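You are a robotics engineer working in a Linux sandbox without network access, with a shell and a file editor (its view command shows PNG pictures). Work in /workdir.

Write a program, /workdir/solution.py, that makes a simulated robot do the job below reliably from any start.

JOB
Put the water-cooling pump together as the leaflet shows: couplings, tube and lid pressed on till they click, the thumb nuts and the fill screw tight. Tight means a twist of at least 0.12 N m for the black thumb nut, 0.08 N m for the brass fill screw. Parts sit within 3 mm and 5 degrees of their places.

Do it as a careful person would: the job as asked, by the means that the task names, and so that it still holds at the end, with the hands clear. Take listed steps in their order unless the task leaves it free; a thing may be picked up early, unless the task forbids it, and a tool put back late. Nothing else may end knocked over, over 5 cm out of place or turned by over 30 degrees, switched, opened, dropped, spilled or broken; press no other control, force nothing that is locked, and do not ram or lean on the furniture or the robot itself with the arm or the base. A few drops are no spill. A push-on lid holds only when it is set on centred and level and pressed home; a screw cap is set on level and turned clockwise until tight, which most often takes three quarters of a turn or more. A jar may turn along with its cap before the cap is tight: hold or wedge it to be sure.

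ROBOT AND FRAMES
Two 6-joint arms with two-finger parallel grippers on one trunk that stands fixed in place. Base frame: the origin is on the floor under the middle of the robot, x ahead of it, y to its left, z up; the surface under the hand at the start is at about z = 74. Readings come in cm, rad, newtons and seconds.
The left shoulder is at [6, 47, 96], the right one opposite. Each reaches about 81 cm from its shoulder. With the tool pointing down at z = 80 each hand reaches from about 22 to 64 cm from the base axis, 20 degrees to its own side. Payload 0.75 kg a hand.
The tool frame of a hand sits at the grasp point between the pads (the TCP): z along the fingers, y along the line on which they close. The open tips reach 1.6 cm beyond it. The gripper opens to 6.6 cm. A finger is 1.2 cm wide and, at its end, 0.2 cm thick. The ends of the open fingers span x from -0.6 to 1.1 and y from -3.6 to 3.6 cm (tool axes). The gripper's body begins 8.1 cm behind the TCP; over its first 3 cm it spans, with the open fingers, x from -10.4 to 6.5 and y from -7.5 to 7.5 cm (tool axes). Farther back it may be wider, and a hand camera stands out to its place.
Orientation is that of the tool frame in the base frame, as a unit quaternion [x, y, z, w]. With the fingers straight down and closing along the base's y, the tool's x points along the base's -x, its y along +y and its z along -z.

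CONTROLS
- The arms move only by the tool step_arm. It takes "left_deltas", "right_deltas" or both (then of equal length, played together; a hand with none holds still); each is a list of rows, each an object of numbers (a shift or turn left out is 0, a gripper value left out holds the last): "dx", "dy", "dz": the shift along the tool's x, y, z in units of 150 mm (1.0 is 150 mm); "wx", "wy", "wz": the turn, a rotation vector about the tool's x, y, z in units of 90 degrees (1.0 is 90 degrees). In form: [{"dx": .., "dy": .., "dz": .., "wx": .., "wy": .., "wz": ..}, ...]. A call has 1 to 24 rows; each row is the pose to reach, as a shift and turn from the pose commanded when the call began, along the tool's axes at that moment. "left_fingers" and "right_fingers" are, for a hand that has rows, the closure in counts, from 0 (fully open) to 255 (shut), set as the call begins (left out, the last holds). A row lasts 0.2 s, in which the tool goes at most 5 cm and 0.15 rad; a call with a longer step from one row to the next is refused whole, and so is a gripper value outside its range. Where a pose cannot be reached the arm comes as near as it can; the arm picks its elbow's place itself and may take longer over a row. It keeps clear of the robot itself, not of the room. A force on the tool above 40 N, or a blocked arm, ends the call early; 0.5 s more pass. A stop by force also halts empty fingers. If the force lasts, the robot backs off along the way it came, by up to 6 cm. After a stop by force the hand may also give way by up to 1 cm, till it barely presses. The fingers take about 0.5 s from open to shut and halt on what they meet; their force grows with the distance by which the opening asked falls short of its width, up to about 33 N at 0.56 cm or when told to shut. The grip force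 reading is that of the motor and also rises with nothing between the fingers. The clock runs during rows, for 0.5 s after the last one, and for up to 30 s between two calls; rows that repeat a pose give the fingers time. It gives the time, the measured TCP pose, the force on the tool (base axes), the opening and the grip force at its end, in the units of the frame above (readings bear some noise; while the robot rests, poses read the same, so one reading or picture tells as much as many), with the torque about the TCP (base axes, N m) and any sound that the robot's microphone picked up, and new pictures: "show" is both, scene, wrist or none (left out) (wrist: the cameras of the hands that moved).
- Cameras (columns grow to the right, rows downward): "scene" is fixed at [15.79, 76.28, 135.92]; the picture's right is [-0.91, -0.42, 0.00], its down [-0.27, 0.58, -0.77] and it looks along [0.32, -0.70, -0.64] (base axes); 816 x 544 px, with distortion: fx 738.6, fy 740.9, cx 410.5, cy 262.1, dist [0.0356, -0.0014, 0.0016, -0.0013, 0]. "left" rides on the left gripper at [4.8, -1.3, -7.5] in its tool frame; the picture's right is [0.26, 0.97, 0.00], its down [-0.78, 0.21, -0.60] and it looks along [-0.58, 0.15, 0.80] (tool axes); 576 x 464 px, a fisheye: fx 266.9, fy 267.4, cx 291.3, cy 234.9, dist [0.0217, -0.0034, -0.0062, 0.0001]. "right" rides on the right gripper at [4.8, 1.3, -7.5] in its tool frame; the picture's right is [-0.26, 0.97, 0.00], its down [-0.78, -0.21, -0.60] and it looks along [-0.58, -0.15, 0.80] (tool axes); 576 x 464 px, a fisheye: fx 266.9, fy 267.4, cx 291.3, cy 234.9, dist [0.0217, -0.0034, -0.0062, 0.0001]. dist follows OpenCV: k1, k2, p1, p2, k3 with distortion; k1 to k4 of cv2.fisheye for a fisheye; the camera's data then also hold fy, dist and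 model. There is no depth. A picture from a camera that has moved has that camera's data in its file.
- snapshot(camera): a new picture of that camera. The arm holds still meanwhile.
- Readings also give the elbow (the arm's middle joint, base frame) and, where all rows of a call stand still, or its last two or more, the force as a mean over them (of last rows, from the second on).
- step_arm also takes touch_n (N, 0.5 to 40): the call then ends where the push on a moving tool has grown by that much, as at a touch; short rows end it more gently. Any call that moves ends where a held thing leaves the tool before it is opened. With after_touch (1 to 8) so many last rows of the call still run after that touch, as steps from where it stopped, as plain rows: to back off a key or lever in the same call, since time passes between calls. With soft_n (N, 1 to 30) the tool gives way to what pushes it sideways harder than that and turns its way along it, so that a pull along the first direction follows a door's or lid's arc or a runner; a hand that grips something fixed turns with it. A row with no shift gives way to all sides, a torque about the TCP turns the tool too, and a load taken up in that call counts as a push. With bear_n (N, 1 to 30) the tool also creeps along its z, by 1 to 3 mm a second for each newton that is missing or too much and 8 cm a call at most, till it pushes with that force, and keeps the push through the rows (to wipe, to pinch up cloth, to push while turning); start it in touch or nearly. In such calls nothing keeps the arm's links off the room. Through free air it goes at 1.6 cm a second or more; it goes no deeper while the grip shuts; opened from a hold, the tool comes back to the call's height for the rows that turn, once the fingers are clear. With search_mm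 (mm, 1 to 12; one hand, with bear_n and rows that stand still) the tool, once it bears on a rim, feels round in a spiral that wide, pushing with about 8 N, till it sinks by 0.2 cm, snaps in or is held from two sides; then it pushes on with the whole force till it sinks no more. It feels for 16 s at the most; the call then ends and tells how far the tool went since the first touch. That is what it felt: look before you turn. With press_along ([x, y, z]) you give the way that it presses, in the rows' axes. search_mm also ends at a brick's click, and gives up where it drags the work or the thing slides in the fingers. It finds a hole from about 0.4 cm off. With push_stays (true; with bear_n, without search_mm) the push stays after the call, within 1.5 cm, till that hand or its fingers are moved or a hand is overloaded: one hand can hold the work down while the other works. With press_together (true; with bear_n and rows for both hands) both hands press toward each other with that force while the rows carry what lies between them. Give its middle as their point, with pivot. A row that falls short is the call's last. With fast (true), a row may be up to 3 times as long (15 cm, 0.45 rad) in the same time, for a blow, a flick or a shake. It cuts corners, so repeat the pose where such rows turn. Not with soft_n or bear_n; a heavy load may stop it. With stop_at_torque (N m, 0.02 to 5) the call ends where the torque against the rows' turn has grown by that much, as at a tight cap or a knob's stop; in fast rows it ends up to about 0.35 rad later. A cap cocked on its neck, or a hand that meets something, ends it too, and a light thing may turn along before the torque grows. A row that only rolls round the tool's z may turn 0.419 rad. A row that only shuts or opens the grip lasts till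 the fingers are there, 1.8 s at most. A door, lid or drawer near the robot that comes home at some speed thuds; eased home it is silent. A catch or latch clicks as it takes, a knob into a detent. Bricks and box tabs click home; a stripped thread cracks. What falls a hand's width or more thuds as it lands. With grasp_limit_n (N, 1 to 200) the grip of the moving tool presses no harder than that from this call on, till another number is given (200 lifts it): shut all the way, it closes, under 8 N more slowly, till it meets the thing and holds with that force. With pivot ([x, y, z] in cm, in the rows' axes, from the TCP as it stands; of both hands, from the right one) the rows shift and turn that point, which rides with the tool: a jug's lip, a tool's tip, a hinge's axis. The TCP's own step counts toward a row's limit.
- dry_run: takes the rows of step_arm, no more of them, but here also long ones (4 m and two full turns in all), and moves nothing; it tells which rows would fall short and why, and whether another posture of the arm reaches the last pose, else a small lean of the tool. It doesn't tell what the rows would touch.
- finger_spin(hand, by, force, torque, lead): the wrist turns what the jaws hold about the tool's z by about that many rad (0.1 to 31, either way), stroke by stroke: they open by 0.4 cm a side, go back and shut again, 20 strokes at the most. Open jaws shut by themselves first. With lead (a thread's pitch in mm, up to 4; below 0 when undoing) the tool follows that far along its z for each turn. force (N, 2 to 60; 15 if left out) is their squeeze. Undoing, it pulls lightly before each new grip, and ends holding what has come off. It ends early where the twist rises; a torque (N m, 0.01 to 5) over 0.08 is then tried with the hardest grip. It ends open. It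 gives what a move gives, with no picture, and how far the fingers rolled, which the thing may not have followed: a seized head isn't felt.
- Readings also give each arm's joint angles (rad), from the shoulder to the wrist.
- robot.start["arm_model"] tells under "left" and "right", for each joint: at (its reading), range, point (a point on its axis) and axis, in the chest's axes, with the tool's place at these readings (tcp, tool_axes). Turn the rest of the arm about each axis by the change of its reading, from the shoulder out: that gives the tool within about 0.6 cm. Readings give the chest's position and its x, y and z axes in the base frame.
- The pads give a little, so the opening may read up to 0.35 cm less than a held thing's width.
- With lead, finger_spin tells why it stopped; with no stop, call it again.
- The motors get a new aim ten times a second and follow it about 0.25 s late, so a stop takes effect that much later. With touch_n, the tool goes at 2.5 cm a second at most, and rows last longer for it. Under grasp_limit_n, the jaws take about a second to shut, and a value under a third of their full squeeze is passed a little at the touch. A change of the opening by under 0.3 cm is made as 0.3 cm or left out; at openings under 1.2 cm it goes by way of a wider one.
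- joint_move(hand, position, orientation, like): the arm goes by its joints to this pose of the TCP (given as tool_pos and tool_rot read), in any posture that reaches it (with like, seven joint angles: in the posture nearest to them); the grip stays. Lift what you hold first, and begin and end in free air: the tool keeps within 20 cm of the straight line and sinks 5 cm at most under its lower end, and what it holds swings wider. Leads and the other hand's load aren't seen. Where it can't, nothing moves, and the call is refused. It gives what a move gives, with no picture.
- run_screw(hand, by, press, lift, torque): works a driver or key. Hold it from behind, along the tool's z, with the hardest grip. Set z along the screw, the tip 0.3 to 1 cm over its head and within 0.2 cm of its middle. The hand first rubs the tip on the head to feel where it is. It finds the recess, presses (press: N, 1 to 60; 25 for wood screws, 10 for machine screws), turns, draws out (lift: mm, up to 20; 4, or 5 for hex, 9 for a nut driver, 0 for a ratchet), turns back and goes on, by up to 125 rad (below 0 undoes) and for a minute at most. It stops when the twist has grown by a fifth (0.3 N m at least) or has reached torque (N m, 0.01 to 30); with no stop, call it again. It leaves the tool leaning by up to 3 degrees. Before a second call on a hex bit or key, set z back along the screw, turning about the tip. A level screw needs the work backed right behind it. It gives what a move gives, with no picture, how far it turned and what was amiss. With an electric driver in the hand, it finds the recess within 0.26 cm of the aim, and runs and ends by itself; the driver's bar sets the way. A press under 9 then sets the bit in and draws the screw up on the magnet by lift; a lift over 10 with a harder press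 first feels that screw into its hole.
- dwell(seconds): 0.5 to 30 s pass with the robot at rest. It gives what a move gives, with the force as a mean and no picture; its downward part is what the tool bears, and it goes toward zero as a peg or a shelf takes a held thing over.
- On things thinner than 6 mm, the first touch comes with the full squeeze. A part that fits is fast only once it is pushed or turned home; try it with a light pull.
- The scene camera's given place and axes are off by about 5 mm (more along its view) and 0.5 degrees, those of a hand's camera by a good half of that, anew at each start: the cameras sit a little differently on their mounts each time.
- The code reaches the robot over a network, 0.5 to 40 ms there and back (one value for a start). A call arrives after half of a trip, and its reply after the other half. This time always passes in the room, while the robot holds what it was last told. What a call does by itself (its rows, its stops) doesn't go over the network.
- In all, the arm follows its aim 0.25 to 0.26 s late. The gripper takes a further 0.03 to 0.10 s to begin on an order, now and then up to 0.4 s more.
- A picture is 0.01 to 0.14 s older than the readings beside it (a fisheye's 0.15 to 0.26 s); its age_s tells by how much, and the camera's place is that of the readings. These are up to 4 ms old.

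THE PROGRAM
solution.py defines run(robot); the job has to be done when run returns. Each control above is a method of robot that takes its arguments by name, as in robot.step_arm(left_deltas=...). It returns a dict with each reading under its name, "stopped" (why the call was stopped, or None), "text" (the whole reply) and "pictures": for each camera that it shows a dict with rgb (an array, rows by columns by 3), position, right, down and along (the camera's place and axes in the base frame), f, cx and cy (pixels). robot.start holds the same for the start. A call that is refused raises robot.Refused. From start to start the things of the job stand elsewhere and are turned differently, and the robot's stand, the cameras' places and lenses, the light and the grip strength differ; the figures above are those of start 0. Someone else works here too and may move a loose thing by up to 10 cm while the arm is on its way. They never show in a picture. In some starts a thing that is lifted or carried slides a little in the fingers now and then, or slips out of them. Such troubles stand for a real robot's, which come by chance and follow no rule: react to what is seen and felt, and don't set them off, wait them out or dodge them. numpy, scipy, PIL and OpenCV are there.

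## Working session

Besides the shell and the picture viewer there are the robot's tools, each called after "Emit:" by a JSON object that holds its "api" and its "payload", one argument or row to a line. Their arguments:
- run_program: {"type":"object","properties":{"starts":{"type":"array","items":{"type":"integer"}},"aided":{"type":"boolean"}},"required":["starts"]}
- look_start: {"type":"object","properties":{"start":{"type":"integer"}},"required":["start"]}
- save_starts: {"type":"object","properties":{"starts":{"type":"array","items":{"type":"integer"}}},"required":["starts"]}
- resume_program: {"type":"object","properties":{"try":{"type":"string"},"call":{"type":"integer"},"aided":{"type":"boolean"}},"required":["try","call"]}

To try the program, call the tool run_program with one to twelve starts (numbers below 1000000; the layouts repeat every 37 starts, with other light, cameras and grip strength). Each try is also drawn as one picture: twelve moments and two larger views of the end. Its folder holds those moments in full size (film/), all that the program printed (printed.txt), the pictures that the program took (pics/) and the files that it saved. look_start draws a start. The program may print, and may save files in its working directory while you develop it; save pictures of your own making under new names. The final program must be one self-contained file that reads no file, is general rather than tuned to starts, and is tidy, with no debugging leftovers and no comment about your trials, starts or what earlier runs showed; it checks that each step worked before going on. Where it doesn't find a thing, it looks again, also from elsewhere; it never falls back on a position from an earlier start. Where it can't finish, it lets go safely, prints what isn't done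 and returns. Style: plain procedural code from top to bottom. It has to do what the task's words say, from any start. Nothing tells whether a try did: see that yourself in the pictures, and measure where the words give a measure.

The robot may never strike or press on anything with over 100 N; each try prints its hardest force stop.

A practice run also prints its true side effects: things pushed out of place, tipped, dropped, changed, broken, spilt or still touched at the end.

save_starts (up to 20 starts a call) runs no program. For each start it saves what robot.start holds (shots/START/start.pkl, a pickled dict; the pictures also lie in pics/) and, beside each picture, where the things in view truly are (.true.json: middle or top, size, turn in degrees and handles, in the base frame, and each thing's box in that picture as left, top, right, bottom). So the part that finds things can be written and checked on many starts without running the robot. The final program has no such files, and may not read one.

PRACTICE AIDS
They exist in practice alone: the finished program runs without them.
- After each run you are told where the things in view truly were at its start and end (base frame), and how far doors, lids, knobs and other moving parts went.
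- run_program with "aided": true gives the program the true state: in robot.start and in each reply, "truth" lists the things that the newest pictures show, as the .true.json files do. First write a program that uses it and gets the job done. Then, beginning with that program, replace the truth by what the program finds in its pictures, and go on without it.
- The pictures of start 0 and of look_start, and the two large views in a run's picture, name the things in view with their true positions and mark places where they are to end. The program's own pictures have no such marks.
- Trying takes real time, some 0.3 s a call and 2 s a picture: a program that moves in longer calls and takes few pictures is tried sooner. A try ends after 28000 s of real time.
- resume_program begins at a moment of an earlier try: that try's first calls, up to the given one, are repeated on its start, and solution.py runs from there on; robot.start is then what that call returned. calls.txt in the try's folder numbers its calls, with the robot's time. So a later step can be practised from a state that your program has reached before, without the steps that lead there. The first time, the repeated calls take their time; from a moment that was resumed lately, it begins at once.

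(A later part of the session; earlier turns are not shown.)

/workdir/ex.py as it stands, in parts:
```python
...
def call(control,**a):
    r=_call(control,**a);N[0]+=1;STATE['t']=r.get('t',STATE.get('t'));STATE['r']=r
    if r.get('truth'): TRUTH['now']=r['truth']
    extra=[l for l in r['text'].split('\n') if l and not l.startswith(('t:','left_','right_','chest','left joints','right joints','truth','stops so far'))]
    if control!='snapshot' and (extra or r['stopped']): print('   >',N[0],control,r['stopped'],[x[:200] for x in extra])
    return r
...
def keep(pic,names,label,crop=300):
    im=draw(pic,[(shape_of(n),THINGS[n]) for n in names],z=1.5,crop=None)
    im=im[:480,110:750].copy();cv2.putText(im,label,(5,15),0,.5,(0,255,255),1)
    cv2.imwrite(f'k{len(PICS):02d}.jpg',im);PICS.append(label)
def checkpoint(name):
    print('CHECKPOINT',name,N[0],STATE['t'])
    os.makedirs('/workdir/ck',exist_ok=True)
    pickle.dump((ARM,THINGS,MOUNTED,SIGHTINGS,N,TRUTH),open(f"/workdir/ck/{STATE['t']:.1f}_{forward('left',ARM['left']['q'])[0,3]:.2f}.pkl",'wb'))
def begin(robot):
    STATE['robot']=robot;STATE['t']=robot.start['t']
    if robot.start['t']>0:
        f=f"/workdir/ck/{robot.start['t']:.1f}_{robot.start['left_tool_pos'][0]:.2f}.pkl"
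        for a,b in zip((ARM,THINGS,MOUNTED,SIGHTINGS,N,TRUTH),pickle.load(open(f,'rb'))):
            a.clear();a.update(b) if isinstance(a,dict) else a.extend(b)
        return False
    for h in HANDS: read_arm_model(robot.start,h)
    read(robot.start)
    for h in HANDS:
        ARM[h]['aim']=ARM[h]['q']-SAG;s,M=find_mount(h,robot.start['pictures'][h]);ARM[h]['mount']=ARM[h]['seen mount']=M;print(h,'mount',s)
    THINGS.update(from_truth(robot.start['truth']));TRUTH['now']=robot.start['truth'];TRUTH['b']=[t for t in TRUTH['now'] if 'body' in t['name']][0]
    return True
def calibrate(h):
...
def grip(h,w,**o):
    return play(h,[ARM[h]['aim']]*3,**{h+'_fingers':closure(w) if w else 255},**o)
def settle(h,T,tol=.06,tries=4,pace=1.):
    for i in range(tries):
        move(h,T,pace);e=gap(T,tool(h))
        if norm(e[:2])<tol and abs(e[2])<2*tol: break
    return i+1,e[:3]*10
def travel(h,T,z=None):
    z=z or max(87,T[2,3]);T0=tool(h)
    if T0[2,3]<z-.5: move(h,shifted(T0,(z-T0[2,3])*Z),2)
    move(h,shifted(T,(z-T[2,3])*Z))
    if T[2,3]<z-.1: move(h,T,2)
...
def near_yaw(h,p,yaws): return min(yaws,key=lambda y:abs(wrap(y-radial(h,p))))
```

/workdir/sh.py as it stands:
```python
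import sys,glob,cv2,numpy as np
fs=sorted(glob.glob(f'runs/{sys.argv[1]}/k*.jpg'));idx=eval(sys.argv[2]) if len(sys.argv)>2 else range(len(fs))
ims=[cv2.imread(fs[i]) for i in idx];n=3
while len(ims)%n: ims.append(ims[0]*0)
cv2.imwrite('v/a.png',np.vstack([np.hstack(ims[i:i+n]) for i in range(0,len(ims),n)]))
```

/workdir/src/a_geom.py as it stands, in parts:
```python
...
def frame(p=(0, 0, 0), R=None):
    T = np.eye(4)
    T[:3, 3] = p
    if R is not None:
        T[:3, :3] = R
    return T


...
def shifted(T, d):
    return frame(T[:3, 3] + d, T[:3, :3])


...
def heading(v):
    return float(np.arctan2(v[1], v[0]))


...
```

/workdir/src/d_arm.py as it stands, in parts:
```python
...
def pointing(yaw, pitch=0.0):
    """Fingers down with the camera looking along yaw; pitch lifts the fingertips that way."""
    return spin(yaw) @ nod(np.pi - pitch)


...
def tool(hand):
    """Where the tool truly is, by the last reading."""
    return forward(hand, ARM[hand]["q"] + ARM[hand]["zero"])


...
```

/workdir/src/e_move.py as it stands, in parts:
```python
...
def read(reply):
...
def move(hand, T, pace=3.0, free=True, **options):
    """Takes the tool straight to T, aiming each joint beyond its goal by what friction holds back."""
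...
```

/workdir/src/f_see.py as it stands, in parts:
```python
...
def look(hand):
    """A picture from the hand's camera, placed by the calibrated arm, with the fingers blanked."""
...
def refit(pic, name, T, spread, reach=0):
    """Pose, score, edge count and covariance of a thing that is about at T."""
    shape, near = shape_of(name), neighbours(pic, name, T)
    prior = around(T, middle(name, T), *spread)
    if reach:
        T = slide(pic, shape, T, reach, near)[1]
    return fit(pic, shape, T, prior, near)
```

View /workdir/v/a.png

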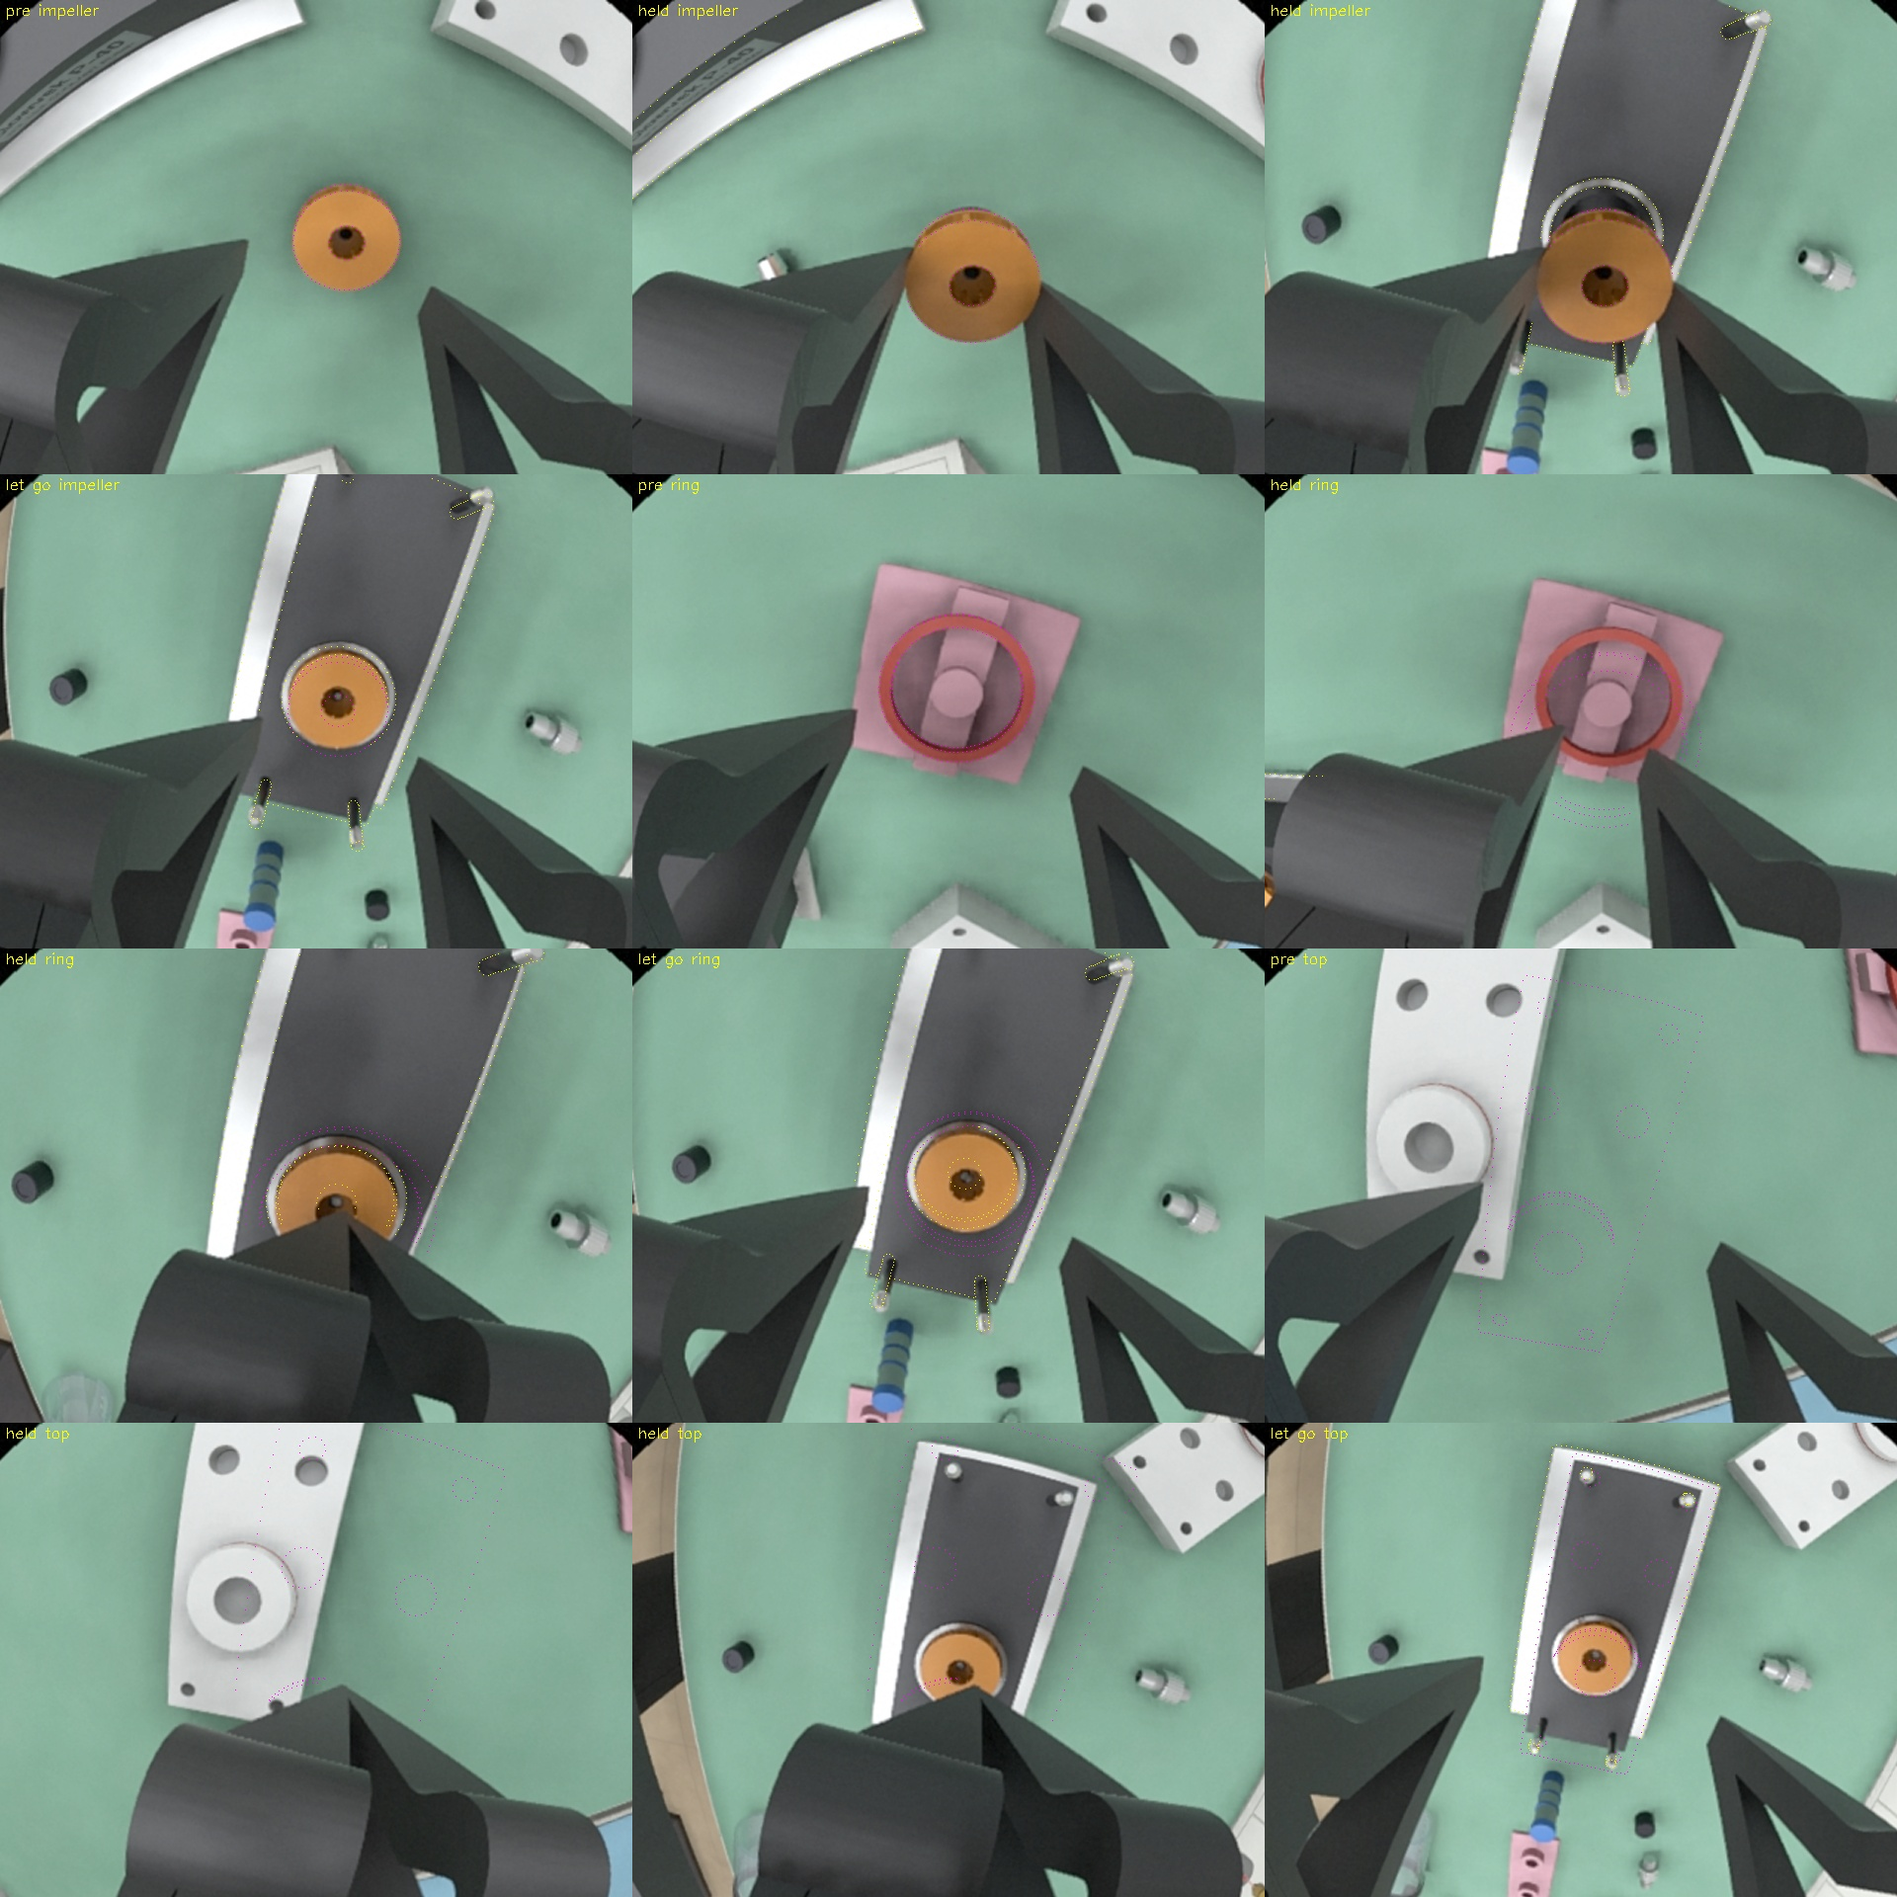

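```bash
cd /workdir && python3 - <<'E'
s=open('ex.py').read()
s=s.replace("""f=f"/workdir/ck/{robot.start['t']:.1f}_{robot.start['left_tool_pos'][0]:.2f}.pkl\"""","""f=min(glob.glob('/workdir/ck/*.pkl'),key=lambda f:np.abs(np.array(os.path.basename(f)[:-4].split('_'),float)-[robot.start['t'],robot.start['left_tool_pos'][0]])@[1,10]);print(f)""")
s=s.replace("if control!='snapshot' and (extra or r['stopped']): print('   >',N[0],control,r['stopped'],[x[:200] for x in extra])","if control!='snapshot' and (extra or r['stopped']): print('   >',N[0],control,[x[:130] for x in extra] or r['stopped'])")
open('ex.py','w').write(s)
E
```

```text
(no output)
```

Emit:
{"api": "resume_program", "payload": {
  "try": "010_start7",
  "call": 38,
  "aided": true
}}

```text
start 7: the program ran to its end; ended at 152 s after 63 calls; force stops 0; side effects: none; picture: runs/013_start7/film.png
truly, at the start (base frame, cm): pump body middle [38.3, 10.3, 77.4], turned 89.0 degrees; orange impeller middle [49.9, 17.0, 75.1], turned -111.0 degrees; red seal ring middle [30.0, 24.7, 75.5], turned -101.0 degrees; white pump top middle [46.2, 29.2, 75.6], turned -127.0 degrees; blue strainer middle [37.2, -2.6, 76.8], turned -43.0 degrees; black thumb nut middle [44.6, -4.9, 74.7], turned -29.0 degrees; black thumb nut middle [24.0, -20.9, 74.7], turned -111.0 degrees; black thumb nut middle [28.2, -22.2, 74.7], turned -148.0 degrees; black thumb nut middle [25.1, 5.6, 74.7], turned 46.0 degrees; chrome hose coupling middle [46.4, -10.1, 74.9], turned -79.0 degrees; chrome hose coupling middle [49.8, 9.0, 74.9], turned 176.0 degrees; clear reservoir tube middle [25.2, -12.3, 76.3], turned 167.0 degrees; black reservoir lid middle [28.3, -28.5, 75.0], turned -119.0 degrees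; brass fill screw middle [44.5, -17.4, 75.0], turned -13.0 degrees; fitting holder middle [36.6, -18.0, 74.7], turned -90.0 degrees; seal holder middle [30.0, 24.7, 74.9], turned -101.0 degrees
truly, at the end (base frame, cm): pump body middle [38.3, 10.3, 77.4], turned 89.0 degrees; orange impeller middle [38.2, 8.6, 77.9], turned -167.0 degrees; red seal ring middle [30.2, 24.8, 75.5], turned -87.0 degrees; white pump top middle [46.2, 29.2, 75.6], turned -127.0 degrees; blue strainer middle [37.2, -2.6, 76.8], turned -43.0 degrees; black thumb nut middle [44.6, -4.9, 74.7], turned -29.0 degrees; black thumb nut middle [24.0, -20.9, 74.7], turned -111.0 degrees; black thumb nut middle [28.2, -22.2, 74.7], turned -148.0 degrees; black thumb nut middle [25.1, 5.6, 74.7], turned 46.0 degrees; chrome hose coupling middle [46.4, -10.1, 74.9], turned -79.0 degrees; chrome hose coupling middle [49.8, 9.0, 74.9], turned 176.0 degrees; clear reservoir tube middle [25.2, -12.3, 76.3], turned 167.0 degrees; black reservoir lid middle [28.3, -28.5, 75.0], turned -119.0 degrees; brass fill screw middle [44.5, -17.4, 75.0], turned -13.0 degrees; seal holder middle [30.0, 24.7, 74.9], turned -101.0 degrees; key switch middle [34.7, -46.9, 75.5], turned -90.0 degrees
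/workdir/ck/70.5_38.04.pkl
0.9912462480855948 [29.28 24.28 75.33]
(3, array([ 1.75, -0.14,  0.27]))
3 4.86 3.8
3 4.86 3.8
4.86 [-1.6  2.9  0.6] [ 0.01 -0.12  0.49 -0.01  0.   -0.01]
[{'name': 'red seal ring', 'centre': [30.0, 24.6, 75.8], 'size': [4.9, 4.8, 0.4], 'yaw': -102.0, 'tilt': 1, 'foot_top_z': [75.6, 76.0]}]
   > 55 step_arm ['stopped in row 6 (left hand): the held thing left the tool; the commanded pose is now the measured one']
2.94 [-0.2  0.5  0.2]
[{'name': 'red seal ring', 'centre': [30.0, 24.8, 75.5], 'size': [4.9, 4.8, 0.4], 'yaw': -101.0, 'tilt': 0, 'foot_top_z': [75.3, 75.7]}]
0.9958067829380268 [29.16 24.42 75.32]
(3, array([-1.06, -0.39, -0.62]))
7 4.86 8.0
7 4.86 8.6
4.84 [-0.7  1.9  0.2] [ 0.1  -0.03  0.57 -0.   -0.   -0.01]
[{'name': 'red seal ring', 'centre': [30.2, 24.8, 75.8], 'size': [4.9, 4.8, 0.4], 'yaw': -101.0, 'tilt': 1, 'foot_top_z': [75.5, 76.0]}]
   > 70 step_arm ['stopped in row 4 (left hand): the held thing left the tool; the commanded pose is now the measured one']
3.54 [ 1.7 -0.9  0.1]
[{'name': 'red seal ring', 'centre': [30.1, 24.8, 75.5], 'size': [4.9, 4.8, 0.4], 'yaw': -101.0, 'tilt': 0, 'foot_top_z': [75.3, 75.7]}]
0.9947387535740925 [29.46 24.37 75.33]
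(3, array([-0.24, -0.06,  0.18]))
15 4.81 13.3
15 4.81 13.8
4.81 [ 0.1 -1.5 -1. ] [ 0.03 -0.07  0.46 -0.   -0.   -0.  ]
[{'name': 'red seal ring', 'centre': [30.3, 24.7, 75.8], 'size': [4.9, 4.8, 0.4], 'yaw': -101.0, 'tilt': 0, 'foot_top_z': [75.6, 76.0]}]
   > 85 step_arm ['stopped in row 4 (left hand): the held thing left the tool; the commanded pose is now the measured one']
1.22 [-0.2 -0.4 -1.1]
[{'name': 'red seal ring', 'centre': [30.1, 24.9, 75.5], 'size': [4.9, 4.8, 0.4], 'yaw': -101.0, 'tilt': 0, 'foot_top_z': [75.3, 75.7]}]
0.9969440633398469 [29.45 24.38 75.32]
(3, array([0.83, 0.15, 0.14]))
33 4.78 30.4
33 4.78 31.2
4.76 [-2.9  1.4  1.1] [-0.01 -0.13  0.49 -0.01  0.    0.  ]
[{'name': 'red seal ring', 'centre': [30.0, 24.7, 75.8], 'size': [4.9, 4.8, 0.4], 'yaw': -101.0, 'tilt': 1, 'foot_top_z': [75.6, 76.0]}]
   > 100 step_arm ['stopped in row 3 (left hand): the held thing left the tool; the commanded pose is now the measured one']
0.0 [-0.6 -0.3 -0.1]
[{'name': 'red seal ring', 'centre': [30.2, 24.8, 75.5], 'size': [4.9, 4.8, 0.4], 'yaw': -87.0, 'tilt': 0, 'foot_top_z': [75.3, 75.7]}]
```

```bash
cd /workdir && python3 sh.py 013_start7 '[0,1,2,9,10,11]'
```

```text
(no output)
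```

View /workdir/v/a.png

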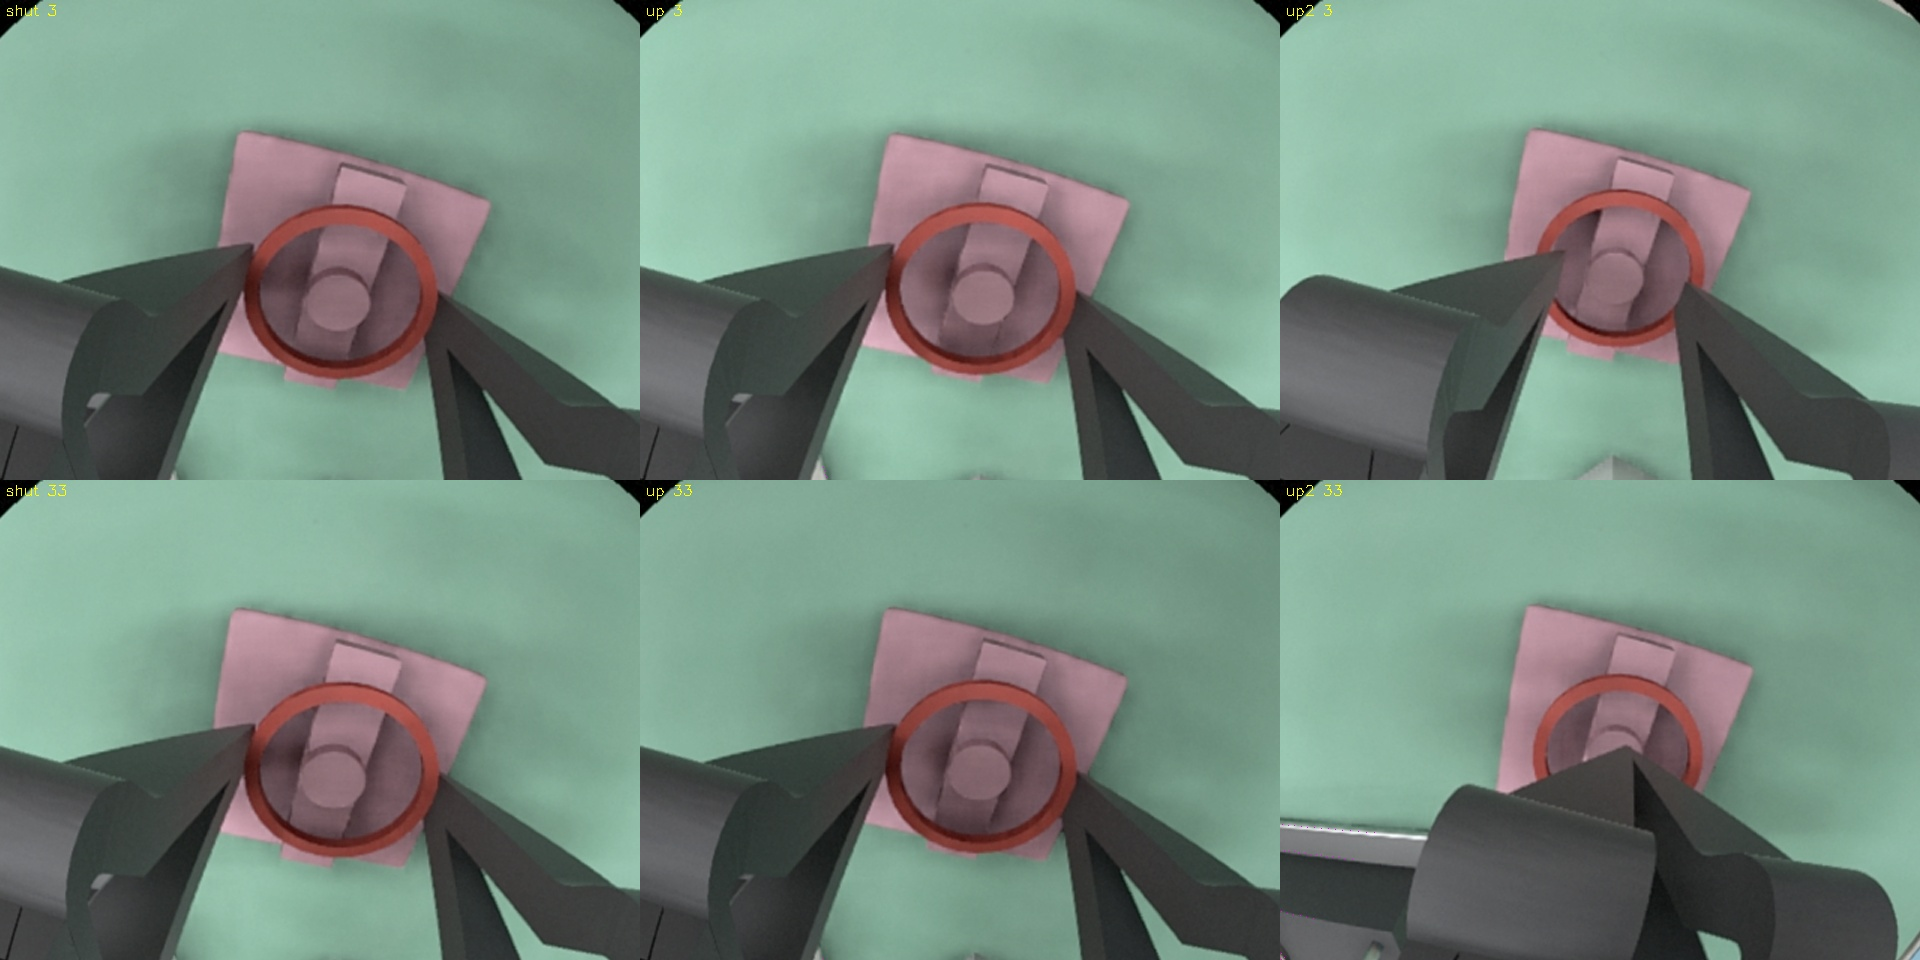

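```bash
cd /workdir && cat > solution.py <<'E'
import sys; sys.path.insert(0,'/workdir')
from ex import *
def run(robot):
    h='left'
    if begin(robot): calibrate(h);checkpoint('cal')
    a=ARM[h];n='ring'
    y=heading(THINGS['seal holder'][:3,1]);y=near_yaw(h,THINGS[n][:3,3],[y,y+np.pi])
    for depth,x in ((.75,0),(.3,.35),(.3,-.1)):
        goal=lambda:frame(at(THINGS[n],(0,0,1.6-depth))+way(y)*x,pointing(y))
        travel(h,shifted(goal(),3*Z))
        grip(h,6.3);pic=look(h);T,s,k,_=refit(pic,n,THINGS[n],(.8,.05,.01,.1),30);THINGS[n]=T;print('depth',depth,x,s,T[:3,3])
        settle(h,shifted(goal(),1*Z),.1,2);print(settle(h,goal(),.1,3))
        r=grip(h,0,grasp_limit_n=8);G=goal()
        for z in (0,.2,.4,.6,.8,1.2,2,4):
            move(h,shifted(G,z*Z),.4);pic=look(h);t=[t for t in TRUTH['now'] if 'ring' in t['name']][0]
            T,s,k,_=refit(pic,n,shifted(THINGS[n],z*Z*.8),(.3,.3,.03,.1),9)
            print(z,a['width'],gap(G,tool(h))[:3],t['foot_top_z'],t['tilt'],'seen',(inv(tool(h))@T)[:3,3],round(s,2))
            if a['width']<4.5: break
        else: move(h,shifted(G,.1*Z),1)
        grip(h,6.3)
E
```

```text
(no output)
```

Emit:
{"api": "run_program", "payload": {
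  "starts": [7,2],
  "aided": true
}}

```text
start 7: the program ran to its end; ended at 118 s after 84 calls; force stops 0; side effects: none; picture: runs/014_start7/film.png
truly, at the start (base frame, cm): pump body middle [38.3, 10.3, 77.4], turned 89.0 degrees; orange impeller middle [49.9, 17.0, 75.1], turned -111.0 degrees; red seal ring middle [30.0, 24.7, 75.5], turned -101.0 degrees; white pump top middle [46.2, 29.2, 75.6], turned -127.0 degrees; blue strainer middle [37.2, -2.6, 76.8], turned -43.0 degrees; black thumb nut middle [44.6, -4.9, 74.7], turned -29.0 degrees; black thumb nut middle [24.0, -20.9, 74.7], turned -111.0 degrees; black thumb nut middle [28.2, -22.2, 74.7], turned -148.0 degrees; black thumb nut middle [25.1, 5.6, 74.7], turned 46.0 degrees; chrome hose coupling middle [46.4, -10.1, 74.9], turned -79.0 degrees; chrome hose coupling middle [49.8, 9.0, 74.9], turned 176.0 degrees; clear reservoir tube middle [25.2, -12.3, 76.3], turned 167.0 degrees; black reservoir lid middle [28.3, -28.5, 75.0], turned -119.0 degrees; brass fill screw middle [44.5, -17.4, 75.0], turned -13.0 degrees; fitting holder middle [36.6, -18.0, 74.7], turned -90.0 degrees; seal holder middle [30.0, 24.7, 74.9], turned -101.0 degrees
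truly, at the end (base frame, cm): pump body middle [38.3, 10.3, 77.4], turned 89.0 degrees; orange impeller middle [49.9, 17.0, 75.1], turned -111.0 degrees; red seal ring middle [30.2, 24.7, 75.5], turned -108.0 degrees; white pump top middle [46.2, 29.2, 75.6], turned -127.0 degrees; blue strainer middle [37.2, -2.6, 76.8], turned -43.0 degrees; black thumb nut middle [44.6, -4.9, 74.7], turned -29.0 degrees; black thumb nut middle [24.0, -20.9, 74.7], turned -111.0 degrees; black thumb nut middle [28.2, -22.2, 74.7], turned -148.0 degrees; black thumb nut middle [25.1, 5.6, 74.7], turned 46.0 degrees; chrome hose coupling middle [46.4, -10.1, 74.9], turned -79.0 degrees; chrome hose coupling middle [49.8, 9.0, 74.9], turned 176.0 degrees; clear reservoir tube middle [25.2, -12.3, 76.3], turned 167.0 degrees; black reservoir lid middle [28.3, -28.5, 75.0], turned -119.0 degrees; brass fill screw middle [44.5, -17.4, 75.0], turned -13.0 degrees; seal holder middle [30.0, 24.7, 74.9], turned -101.0 degrees; key switch middle [34.7, -46.9, 75.5], turned -90.0 degrees
left mount 0.9859742521688084
right mount 0.975
23 zero [ 0.56 -0.12 -0.34 -2.04  2.55  1.44]
24 zero [ 0.24 -0.13 -0.33 -2.06  2.57  1.41]
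CHECKPOINT cal 15 33.2
depth 0.75 0 0.9951932999778705 [29.26 24.25 75.33]
(3, array([-0.03, -0.36,  0.11]))
0 4.84 [ 0.1  -0.1   0.03] [75.3, 75.7] 0 seen [0.02 0.02 0.86] 0.98
0.2 4.84 [-0.03  0.03  0.27] [75.5, 76.0] 0 seen [0.02 0.01 0.86] 0.97
0.4 4.81 [0.04 0.13 0.42] [75.5, 76.0] 1 seen [0.02 0.02 0.97] 0.97
0.6 4.81 [ 0.05 -0.13  0.67] [75.5, 76.0] 1 seen [0.01 0.03 1.26] 0.98
0.8 4.84 [0.06 0.01 0.79] [75.5, 76.0] 0 seen [0.02 0.02 1.33] 0.97
1.2 4.81 [ 0.01 -0.12  1.21] [75.5, 76.0] 0 seen [0.02 0.02 1.76] 0.99
   > 38 step_arm ['stopped in row 4 (left hand): the held thing left the tool; the commanded pose is now the measured one']
2 2.29 [ 0.03 -0.02  2.06] [75.3, 75.7] 0 seen [ 0.21 -0.18  2.01] 0.28
depth 0.3 0.35 0.9969721860691484 [29.26 24.19 75.32]
(3, array([ 0.53, -0.28, -0.13]))
0 4.86 [ 0.05  0.06 -0.01] [75.3, 75.8] 1 seen [0.25 0.03 1.26] 0.99
0.2 4.84 [-0.01 -0.13  0.45] [75.5, 76.0] 1 seen [0.25 0.02 1.44] 0.98
0.4 4.84 [-0.09  0.1   0.34] [75.4, 75.9] 1 seen [0.26 0.02 1.43] 0.98
0.6 4.84 [ 0.02 -0.02  0.63] [75.5, 76.0] 1 seen [0.26 0.02 1.64] 0.98
0.8 4.78 [ 0.03 -0.01  0.76] [75.5, 75.9] 1 seen [0.24 0.03 1.84] 0.99
   > 61 step_arm ['stopped in row 4 (left hand): the held thing left the tool; the commanded pose is now the measured one']
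1.2 3.3 [ 0.07 -0.08  1.27] [75.3, 75.7] 0 seen [0.35 0.07 2.53] 0.99
depth 0.3 -0.1 0.9905887900396606 [29.37 24.18 75.32]
(1, array([-0.96,  0.27,  0.21]))
0 4.84 [ 0.04 -0.07  0.04] [75.3, 75.7] 0 seen [-0.18  0.02  1.29] 0.98
0.2 4.84 [ 0.16 -0.03  0.36] [75.5, 76.0] 0 seen [-0.17  0.02  1.36] 0.97
0.4 4.84 [ 0.06 -0.07  0.37] [75.6, 76.0] 0 seen [-0.17  0.02  1.36] 0.98
0.6 4.78 [0.09 0.05 0.7 ] [75.5, 75.9] 1 seen [-0.18  0.02  1.75] 0.98
0.8 4.78 [0.03 0.04 0.85] [75.5, 76.0] 0 seen [-0.22  0.02  1.87] 0.96
   > 82 step_arm ['stopped in row 4 (left hand): the held thing left the tool; the commanded pose is now the measured one']
1.2 3.67 [-0.17  0.14  1.04] [75.3, 75.7] 0 seen [-0.43 -0.02  2.29] 0.99

start 2: the program ran to its end; ended at 120 s after 84 calls; force stops 0; side effects: none; picture: runs/014_start2/film.png
truly, at the start (base frame, cm): pump body middle [39.1, 3.4, 77.4], turned 175.0 degrees; orange impeller middle [22.3, 27.4, 75.1], turned 52.0 degrees; red seal ring middle [31.0, 24.8, 75.5], turned -78.0 degrees; white pump top middle [49.0, 24.3, 75.6], turned -60.0 degrees; blue strainer middle [44.8, -19.2, 76.8], turned -177.0 degrees; black thumb nut middle [24.0, -1.1, 74.7], turned 118.0 degrees; black thumb nut middle [38.2, -10.5, 74.7], turned 9.0 degrees; black thumb nut middle [19.7, -9.6, 74.7], turned -157.0 degrees; black thumb nut middle [36.6, 17.4, 74.7], turned -79.0 degrees; chrome hose coupling middle [47.1, 12.8, 74.9], turned 130.0 degrees; chrome hose coupling middle [22.4, 4.5, 74.9], turned -120.0 degrees; clear reservoir tube middle [24.0, 11.9, 76.3], turned -53.0 degrees; black reservoir lid middle [50.3, -13.9, 75.0], turned -80.0 degrees; brass fill screw middle [37.5, -5.9, 75.0], turned 89.0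 degrees; fitting holder middle [31.6, -18.0, 74.7], turned -90.0 degrees; seal holder middle [31.0, 24.8, 74.9], turned -78.0 degrees
truly, at the end (base frame, cm): pump body middle [39.1, 3.4, 77.4], turned 175.0 degrees; orange impeller middle [22.3, 27.4, 75.1], turned 52.0 degrees; red seal ring middle [30.1, 25.1, 75.5], turned -88.0 degrees; white pump top middle [49.0, 24.3, 75.6], turned -60.0 degrees; blue strainer middle [44.8, -19.2, 76.8], turned -177.0 degrees; black thumb nut middle [24.0, -1.1, 74.7], turned 118.0 degrees; black thumb nut middle [38.2, -10.5, 74.7], turned 9.0 degrees; black thumb nut middle [19.7, -9.6, 74.7], turned -157.0 degrees; black thumb nut middle [36.6, 17.4, 74.7], turned -79.0 degrees; chrome hose coupling middle [47.1, 12.8, 74.9], turned 130.0 degrees; chrome hose coupling middle [22.4, 4.5, 74.9], turned -120.0 degrees; clear reservoir tube middle [24.0, 11.9, 76.3], turned -53.0 degrees; black reservoir lid middle [50.3, -13.9, 75.0], turned -80.0 degrees; brass fill screw middle [37.5, -5.9, 75.0], turned 89.0 degrees; seal holder middle [31.0, 24.8, 74.9], turned -78.0 degrees; key switch middle [29.7, -46.9, 75.5], turned -90.0 degrees
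left mount 1.0
right mount 0.9408545198509811
17 zero [-0.07  0.49 -1.08  0.05 -0.11  1.49]
17 zero [-0.03  0.48 -1.07  0.06 -0.12  1.51]
CHECKPOINT cal 15 33.9
depth 0.75 0 0.9844248423635792 [31.55 24.71 75.35]
(1, array([-0.15,  0.43,  0.45]))
0 4.82 [-0.03  0.    0.05] [75.3, 75.7] 0 seen [-0.01  0.03  0.83] 0.94
0.2 4.82 [ 0.13 -0.07  0.33] [75.5, 76.0] 0 seen [-0.01  0.03  0.84] 0.94
0.4 4.81 [0.02 0.09 0.34] [75.6, 76.0] 0 seen [-0.02  0.02  0.86] 0.94
0.6 4.82 [-0.05 -0.02  0.56] [75.5, 75.9] 0 seen [-0.01  0.02  1.14] 0.96
0.8 4.84 [ 0.09 -0.06  0.81] [75.5, 75.9] 0 seen [-0.01  0.02  1.37] 0.94
1.2 4.82 [0.01 0.   1.26] [75.6, 76.0] 0 seen [-0.01  0.01  1.76] 0.94
   > 37 step_arm ['stopped in row 4 (left hand): the held thing left the tool; the commanded pose is now the measured one']
2 2.84 [-0.03  0.    2.05] [75.3, 75.7] 0 seen [0.3  0.1  1.94] 0.33
depth 0.3 0.35 0.9957955058651499 [31.4  24.85 75.35]
(1, array([-0.12,  0.94, -0.45]))
0 4.84 [-0.06 -0.05 -0.01] [75.3, 75.7] 0 seen [0.3  0.02 1.21] 0.96
0.2 4.82 [ 0.13 -0.13  0.42] [75.5, 76.0] 0 seen [0.3  0.02 1.41] 0.96
0.4 4.82 [ 0.04 -0.01  0.43] [75.5, 76.0] 0 seen [0.3  0.02 1.41] 0.97
0.6 4.81 [ 0.06 -0.05  0.77] [75.5, 76.0] 1 seen [0.3  0.01 1.77] 0.98
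0.8 4.82 [-0.07  0.08  0.76] [75.5, 75.9] 0 seen [0.3  0.01 1.76] 0.98
   > 58 step_arm ['stopped in row 4 (left hand): the held thing left the tool; the commanded pose is now the measured one']
1.2 3.17 [-0.04 -0.03  1.27] [75.3, 75.7] 0 seen [0.78 0.1  2.48] 0.96
depth 0.3 -0.1 0.9922406649759187 [30.94 24.87 75.37]
(3, array([ 0.4 , -1.33,  0.73]))
0 4.75 [ 0.09 -0.06  0.06] [75.3, 75.7] 0 seen [-0.12  0.    1.32] 0.92
0.2 4.75 [ 0.06 -0.05  0.3 ] [75.5, 75.9] 0 seen [-0.12  0.    1.32] 0.93
0.4 4.73 [0.09 0.04 0.42] [75.6, 76.0] 0 seen [-0.11  0.    1.39] 0.94
0.6 4.72 [-0.01 -0.02  0.67] [75.6, 76.0] 1 seen [-0.16  0.02  1.7 ] 0.95
0.8 4.73 [-0.   -0.02  0.8 ] [75.5, 76.0] 1 seen [-0.1 -0.   1.8] 0.97
   > 82 step_arm ['stopped in row 4 (left hand): the held thing left the tool; the commanded pose is now the measured one']
1.2 2.66 [-0.07 -0.    1.24] [75.3, 75.7] 0 seen [0.09 0.17 2.49] 0.96
```

```bash
cd /workdir && cat > solution.py <<'E'
import sys; sys.path.insert(0,'/workdir')
from ex import *
def run(robot):
    h='left'
    if begin(robot): calibrate(h);checkpoint('cal')
    a=ARM[h];n='ring'
    y=heading(THINGS['seal holder'][:3,1]);y=near_yaw(h,THINGS[n][:3,3],[y,y+np.pi])
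    for depth,x,f in ((.1,.3,8),(-.1,.3,20)):
        goal=lambda:frame(at(THINGS[n],(0,0,1.6-depth))+way(y)*x+way(y+np.pi/2)*2.27,pointing(y))
        travel(h,shifted(goal(),3*Z))
        grip(h,2);grip(h,1.3);pic=look(h);T,s,k,_=refit(pic,n,THINGS[n],(.8,.05,.01,.1),30);THINGS[n]=T;print('depth',depth,x,s,T[:3,3]);keep(pic,[n],'pre')
        settle(h,shifted(goal(),1*Z),.1,2);print(settle(h,goal(),.1,3))
        r=grip(h,0,grasp_limit_n=f);G=goal()
        for z in (0,.3,.8,2,5):
            move(h,shifted(G,z*Z),.4);pic=look(h);t=[t for t in TRUTH['now'] if 'ring' in t['name']][0]
            T,s,k,_=refit(pic,n,shifted(THINGS[n],z*Z),(.3,.3,.03,.1),9)
            print(z,a['width'],gap(G,tool(h))[:3],t['foot_top_z'],t['tilt'],'seen',(inv(tool(h))@T)[:3,3],round(s,2))
            if z in(0,5):keep(pic,[n],f'{z}')
            if a['width']<.1: break
        else: move(h,shifted(G,.1*Z),1)
        grip(h,1.3)
E
```

```text
(no output)
```

Emit:
{"api": "resume_program", "payload": {
  "try": "010_start7",
  "call": 38,
  "aided": true
}}

```text
start 7: the program ran to its end; ended at 132 s after 44 calls; force stops 0; side effects: none; picture: runs/015_start7/film.png
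truly, at the start (base frame, cm): pump body middle [38.3, 10.3, 77.4], turned 89.0 degrees; orange impeller middle [49.9, 17.0, 75.1], turned -111.0 degrees; red seal ring middle [30.0, 24.7, 75.5], turned -101.0 degrees; white pump top middle [46.2, 29.2, 75.6], turned -127.0 degrees; blue strainer middle [37.2, -2.6, 76.8], turned -43.0 degrees; black thumb nut middle [44.6, -4.9, 74.7], turned -29.0 degrees; black thumb nut middle [24.0, -20.9, 74.7], turned -111.0 degrees; black thumb nut middle [28.2, -22.2, 74.7], turned -148.0 degrees; black thumb nut middle [25.1, 5.6, 74.7], turned 46.0 degrees; chrome hose coupling middle [46.4, -10.1, 74.9], turned -79.0 degrees; chrome hose coupling middle [49.8, 9.0, 74.9], turned 176.0 degrees; clear reservoir tube middle [25.2, -12.3, 76.3], turned 167.0 degrees; black reservoir lid middle [28.3, -28.5, 75.0], turned -119.0 degrees; brass fill screw middle [44.5, -17.4, 75.0], turned -13.0 degrees; fitting holder middle [36.6, -18.0, 74.7], turned -90.0 degrees; seal holder middle [30.0, 24.7, 74.9], turned -101.0 degrees
truly, at the end (base frame, cm): pump body middle [38.3, 10.3, 77.4], turned 89.0 degrees; orange impeller middle [38.2, 8.6, 77.9], turned -167.0 degrees; red seal ring middle [29.7, 25.1, 75.5], turned -102.0 degrees; white pump top middle [46.2, 29.2, 75.6], turned -127.0 degrees; blue strainer middle [37.2, -2.6, 76.8], turned -43.0 degrees; black thumb nut middle [44.6, -4.9, 74.7], turned -29.0 degrees; black thumb nut middle [24.0, -20.9, 74.7], turned -111.0 degrees; black thumb nut middle [28.2, -22.2, 74.7], turned -148.0 degrees; black thumb nut middle [25.1, 5.6, 74.7], turned 46.0 degrees; chrome hose coupling middle [46.4, -10.1, 74.9], turned -79.0 degrees; chrome hose coupling middle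 [49.8, 9.0, 74.9], turned 176.0 degrees; clear reservoir tube middle [25.2, -12.3, 76.3], turned 167.0 degrees; black reservoir lid middle [28.3, -28.5, 75.0], turned -119.0 degrees; brass fill screw middle [44.5, -17.4, 75.0], turned -13.0 degrees; seal holder middle [30.0, 24.7, 74.9], turned -101.0 degrees; key switch middle [34.7, -46.9, 75.5], turned -90.0 degrees
/workdir/ck/70.5_38.04.pkl
depth 0.1 0.3 0.9889454341078887 [29.27 24.27 75.35]
(3, array([ 0.61, -0.38,  0.19]))
0 0.39 [ 0.09 -0.01  0.03] [75.3, 75.7] 0 seen [ 0.3  -2.23  1.52] 1.0
0.3 0.39 [ 0.11 -0.08  0.46] [75.7, 76.2] 1 seen [ 0.3  -2.23  1.52] 1.0
0.8 0.39 [-0.04 -0.1   0.78] [76.1, 76.5] 1 seen [ 0.3  -2.23  1.5 ] 1.0
2 0.39 [ 0.08 -0.11  2.13] [77.4, 77.9] 1 seen [ 0.3  -2.23  1.51] 1.0
5 0.39 [ 0.03 -0.1   4.99] [80.2, 80.7] 1 seen [ 0.3  -2.23  1.51] 0.99
depth -0.1 0.3 0.9941375801539651 [29.02 24.53 75.33]
(1, array([-0.53,  0.43,  0.54]))
0 0.34 [-0.07 -0.01  0.04] [75.3, 75.7] 1 seen [ 0.3  -2.23  1.74] 1.0
0.3 0.34 [-0.04  0.07  0.33] [75.6, 76.0] 1 seen [ 0.3  -2.23  1.75] 1.0
0.8 0.34 [ 0.16 -0.21  0.9 ] [76.1, 76.6] 1 seen [ 0.3  -2.23  1.75] 1.0
2 0.34 [-0.05  0.01  1.99] [77.2, 77.7] 1 seen [ 0.3  -2.23  1.71] 1.0
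5 0.34 [ 0.04 -0.03  5.02] [80.2, 80.7] 0 seen [ 0.29 -2.23  1.73] 0.98
```

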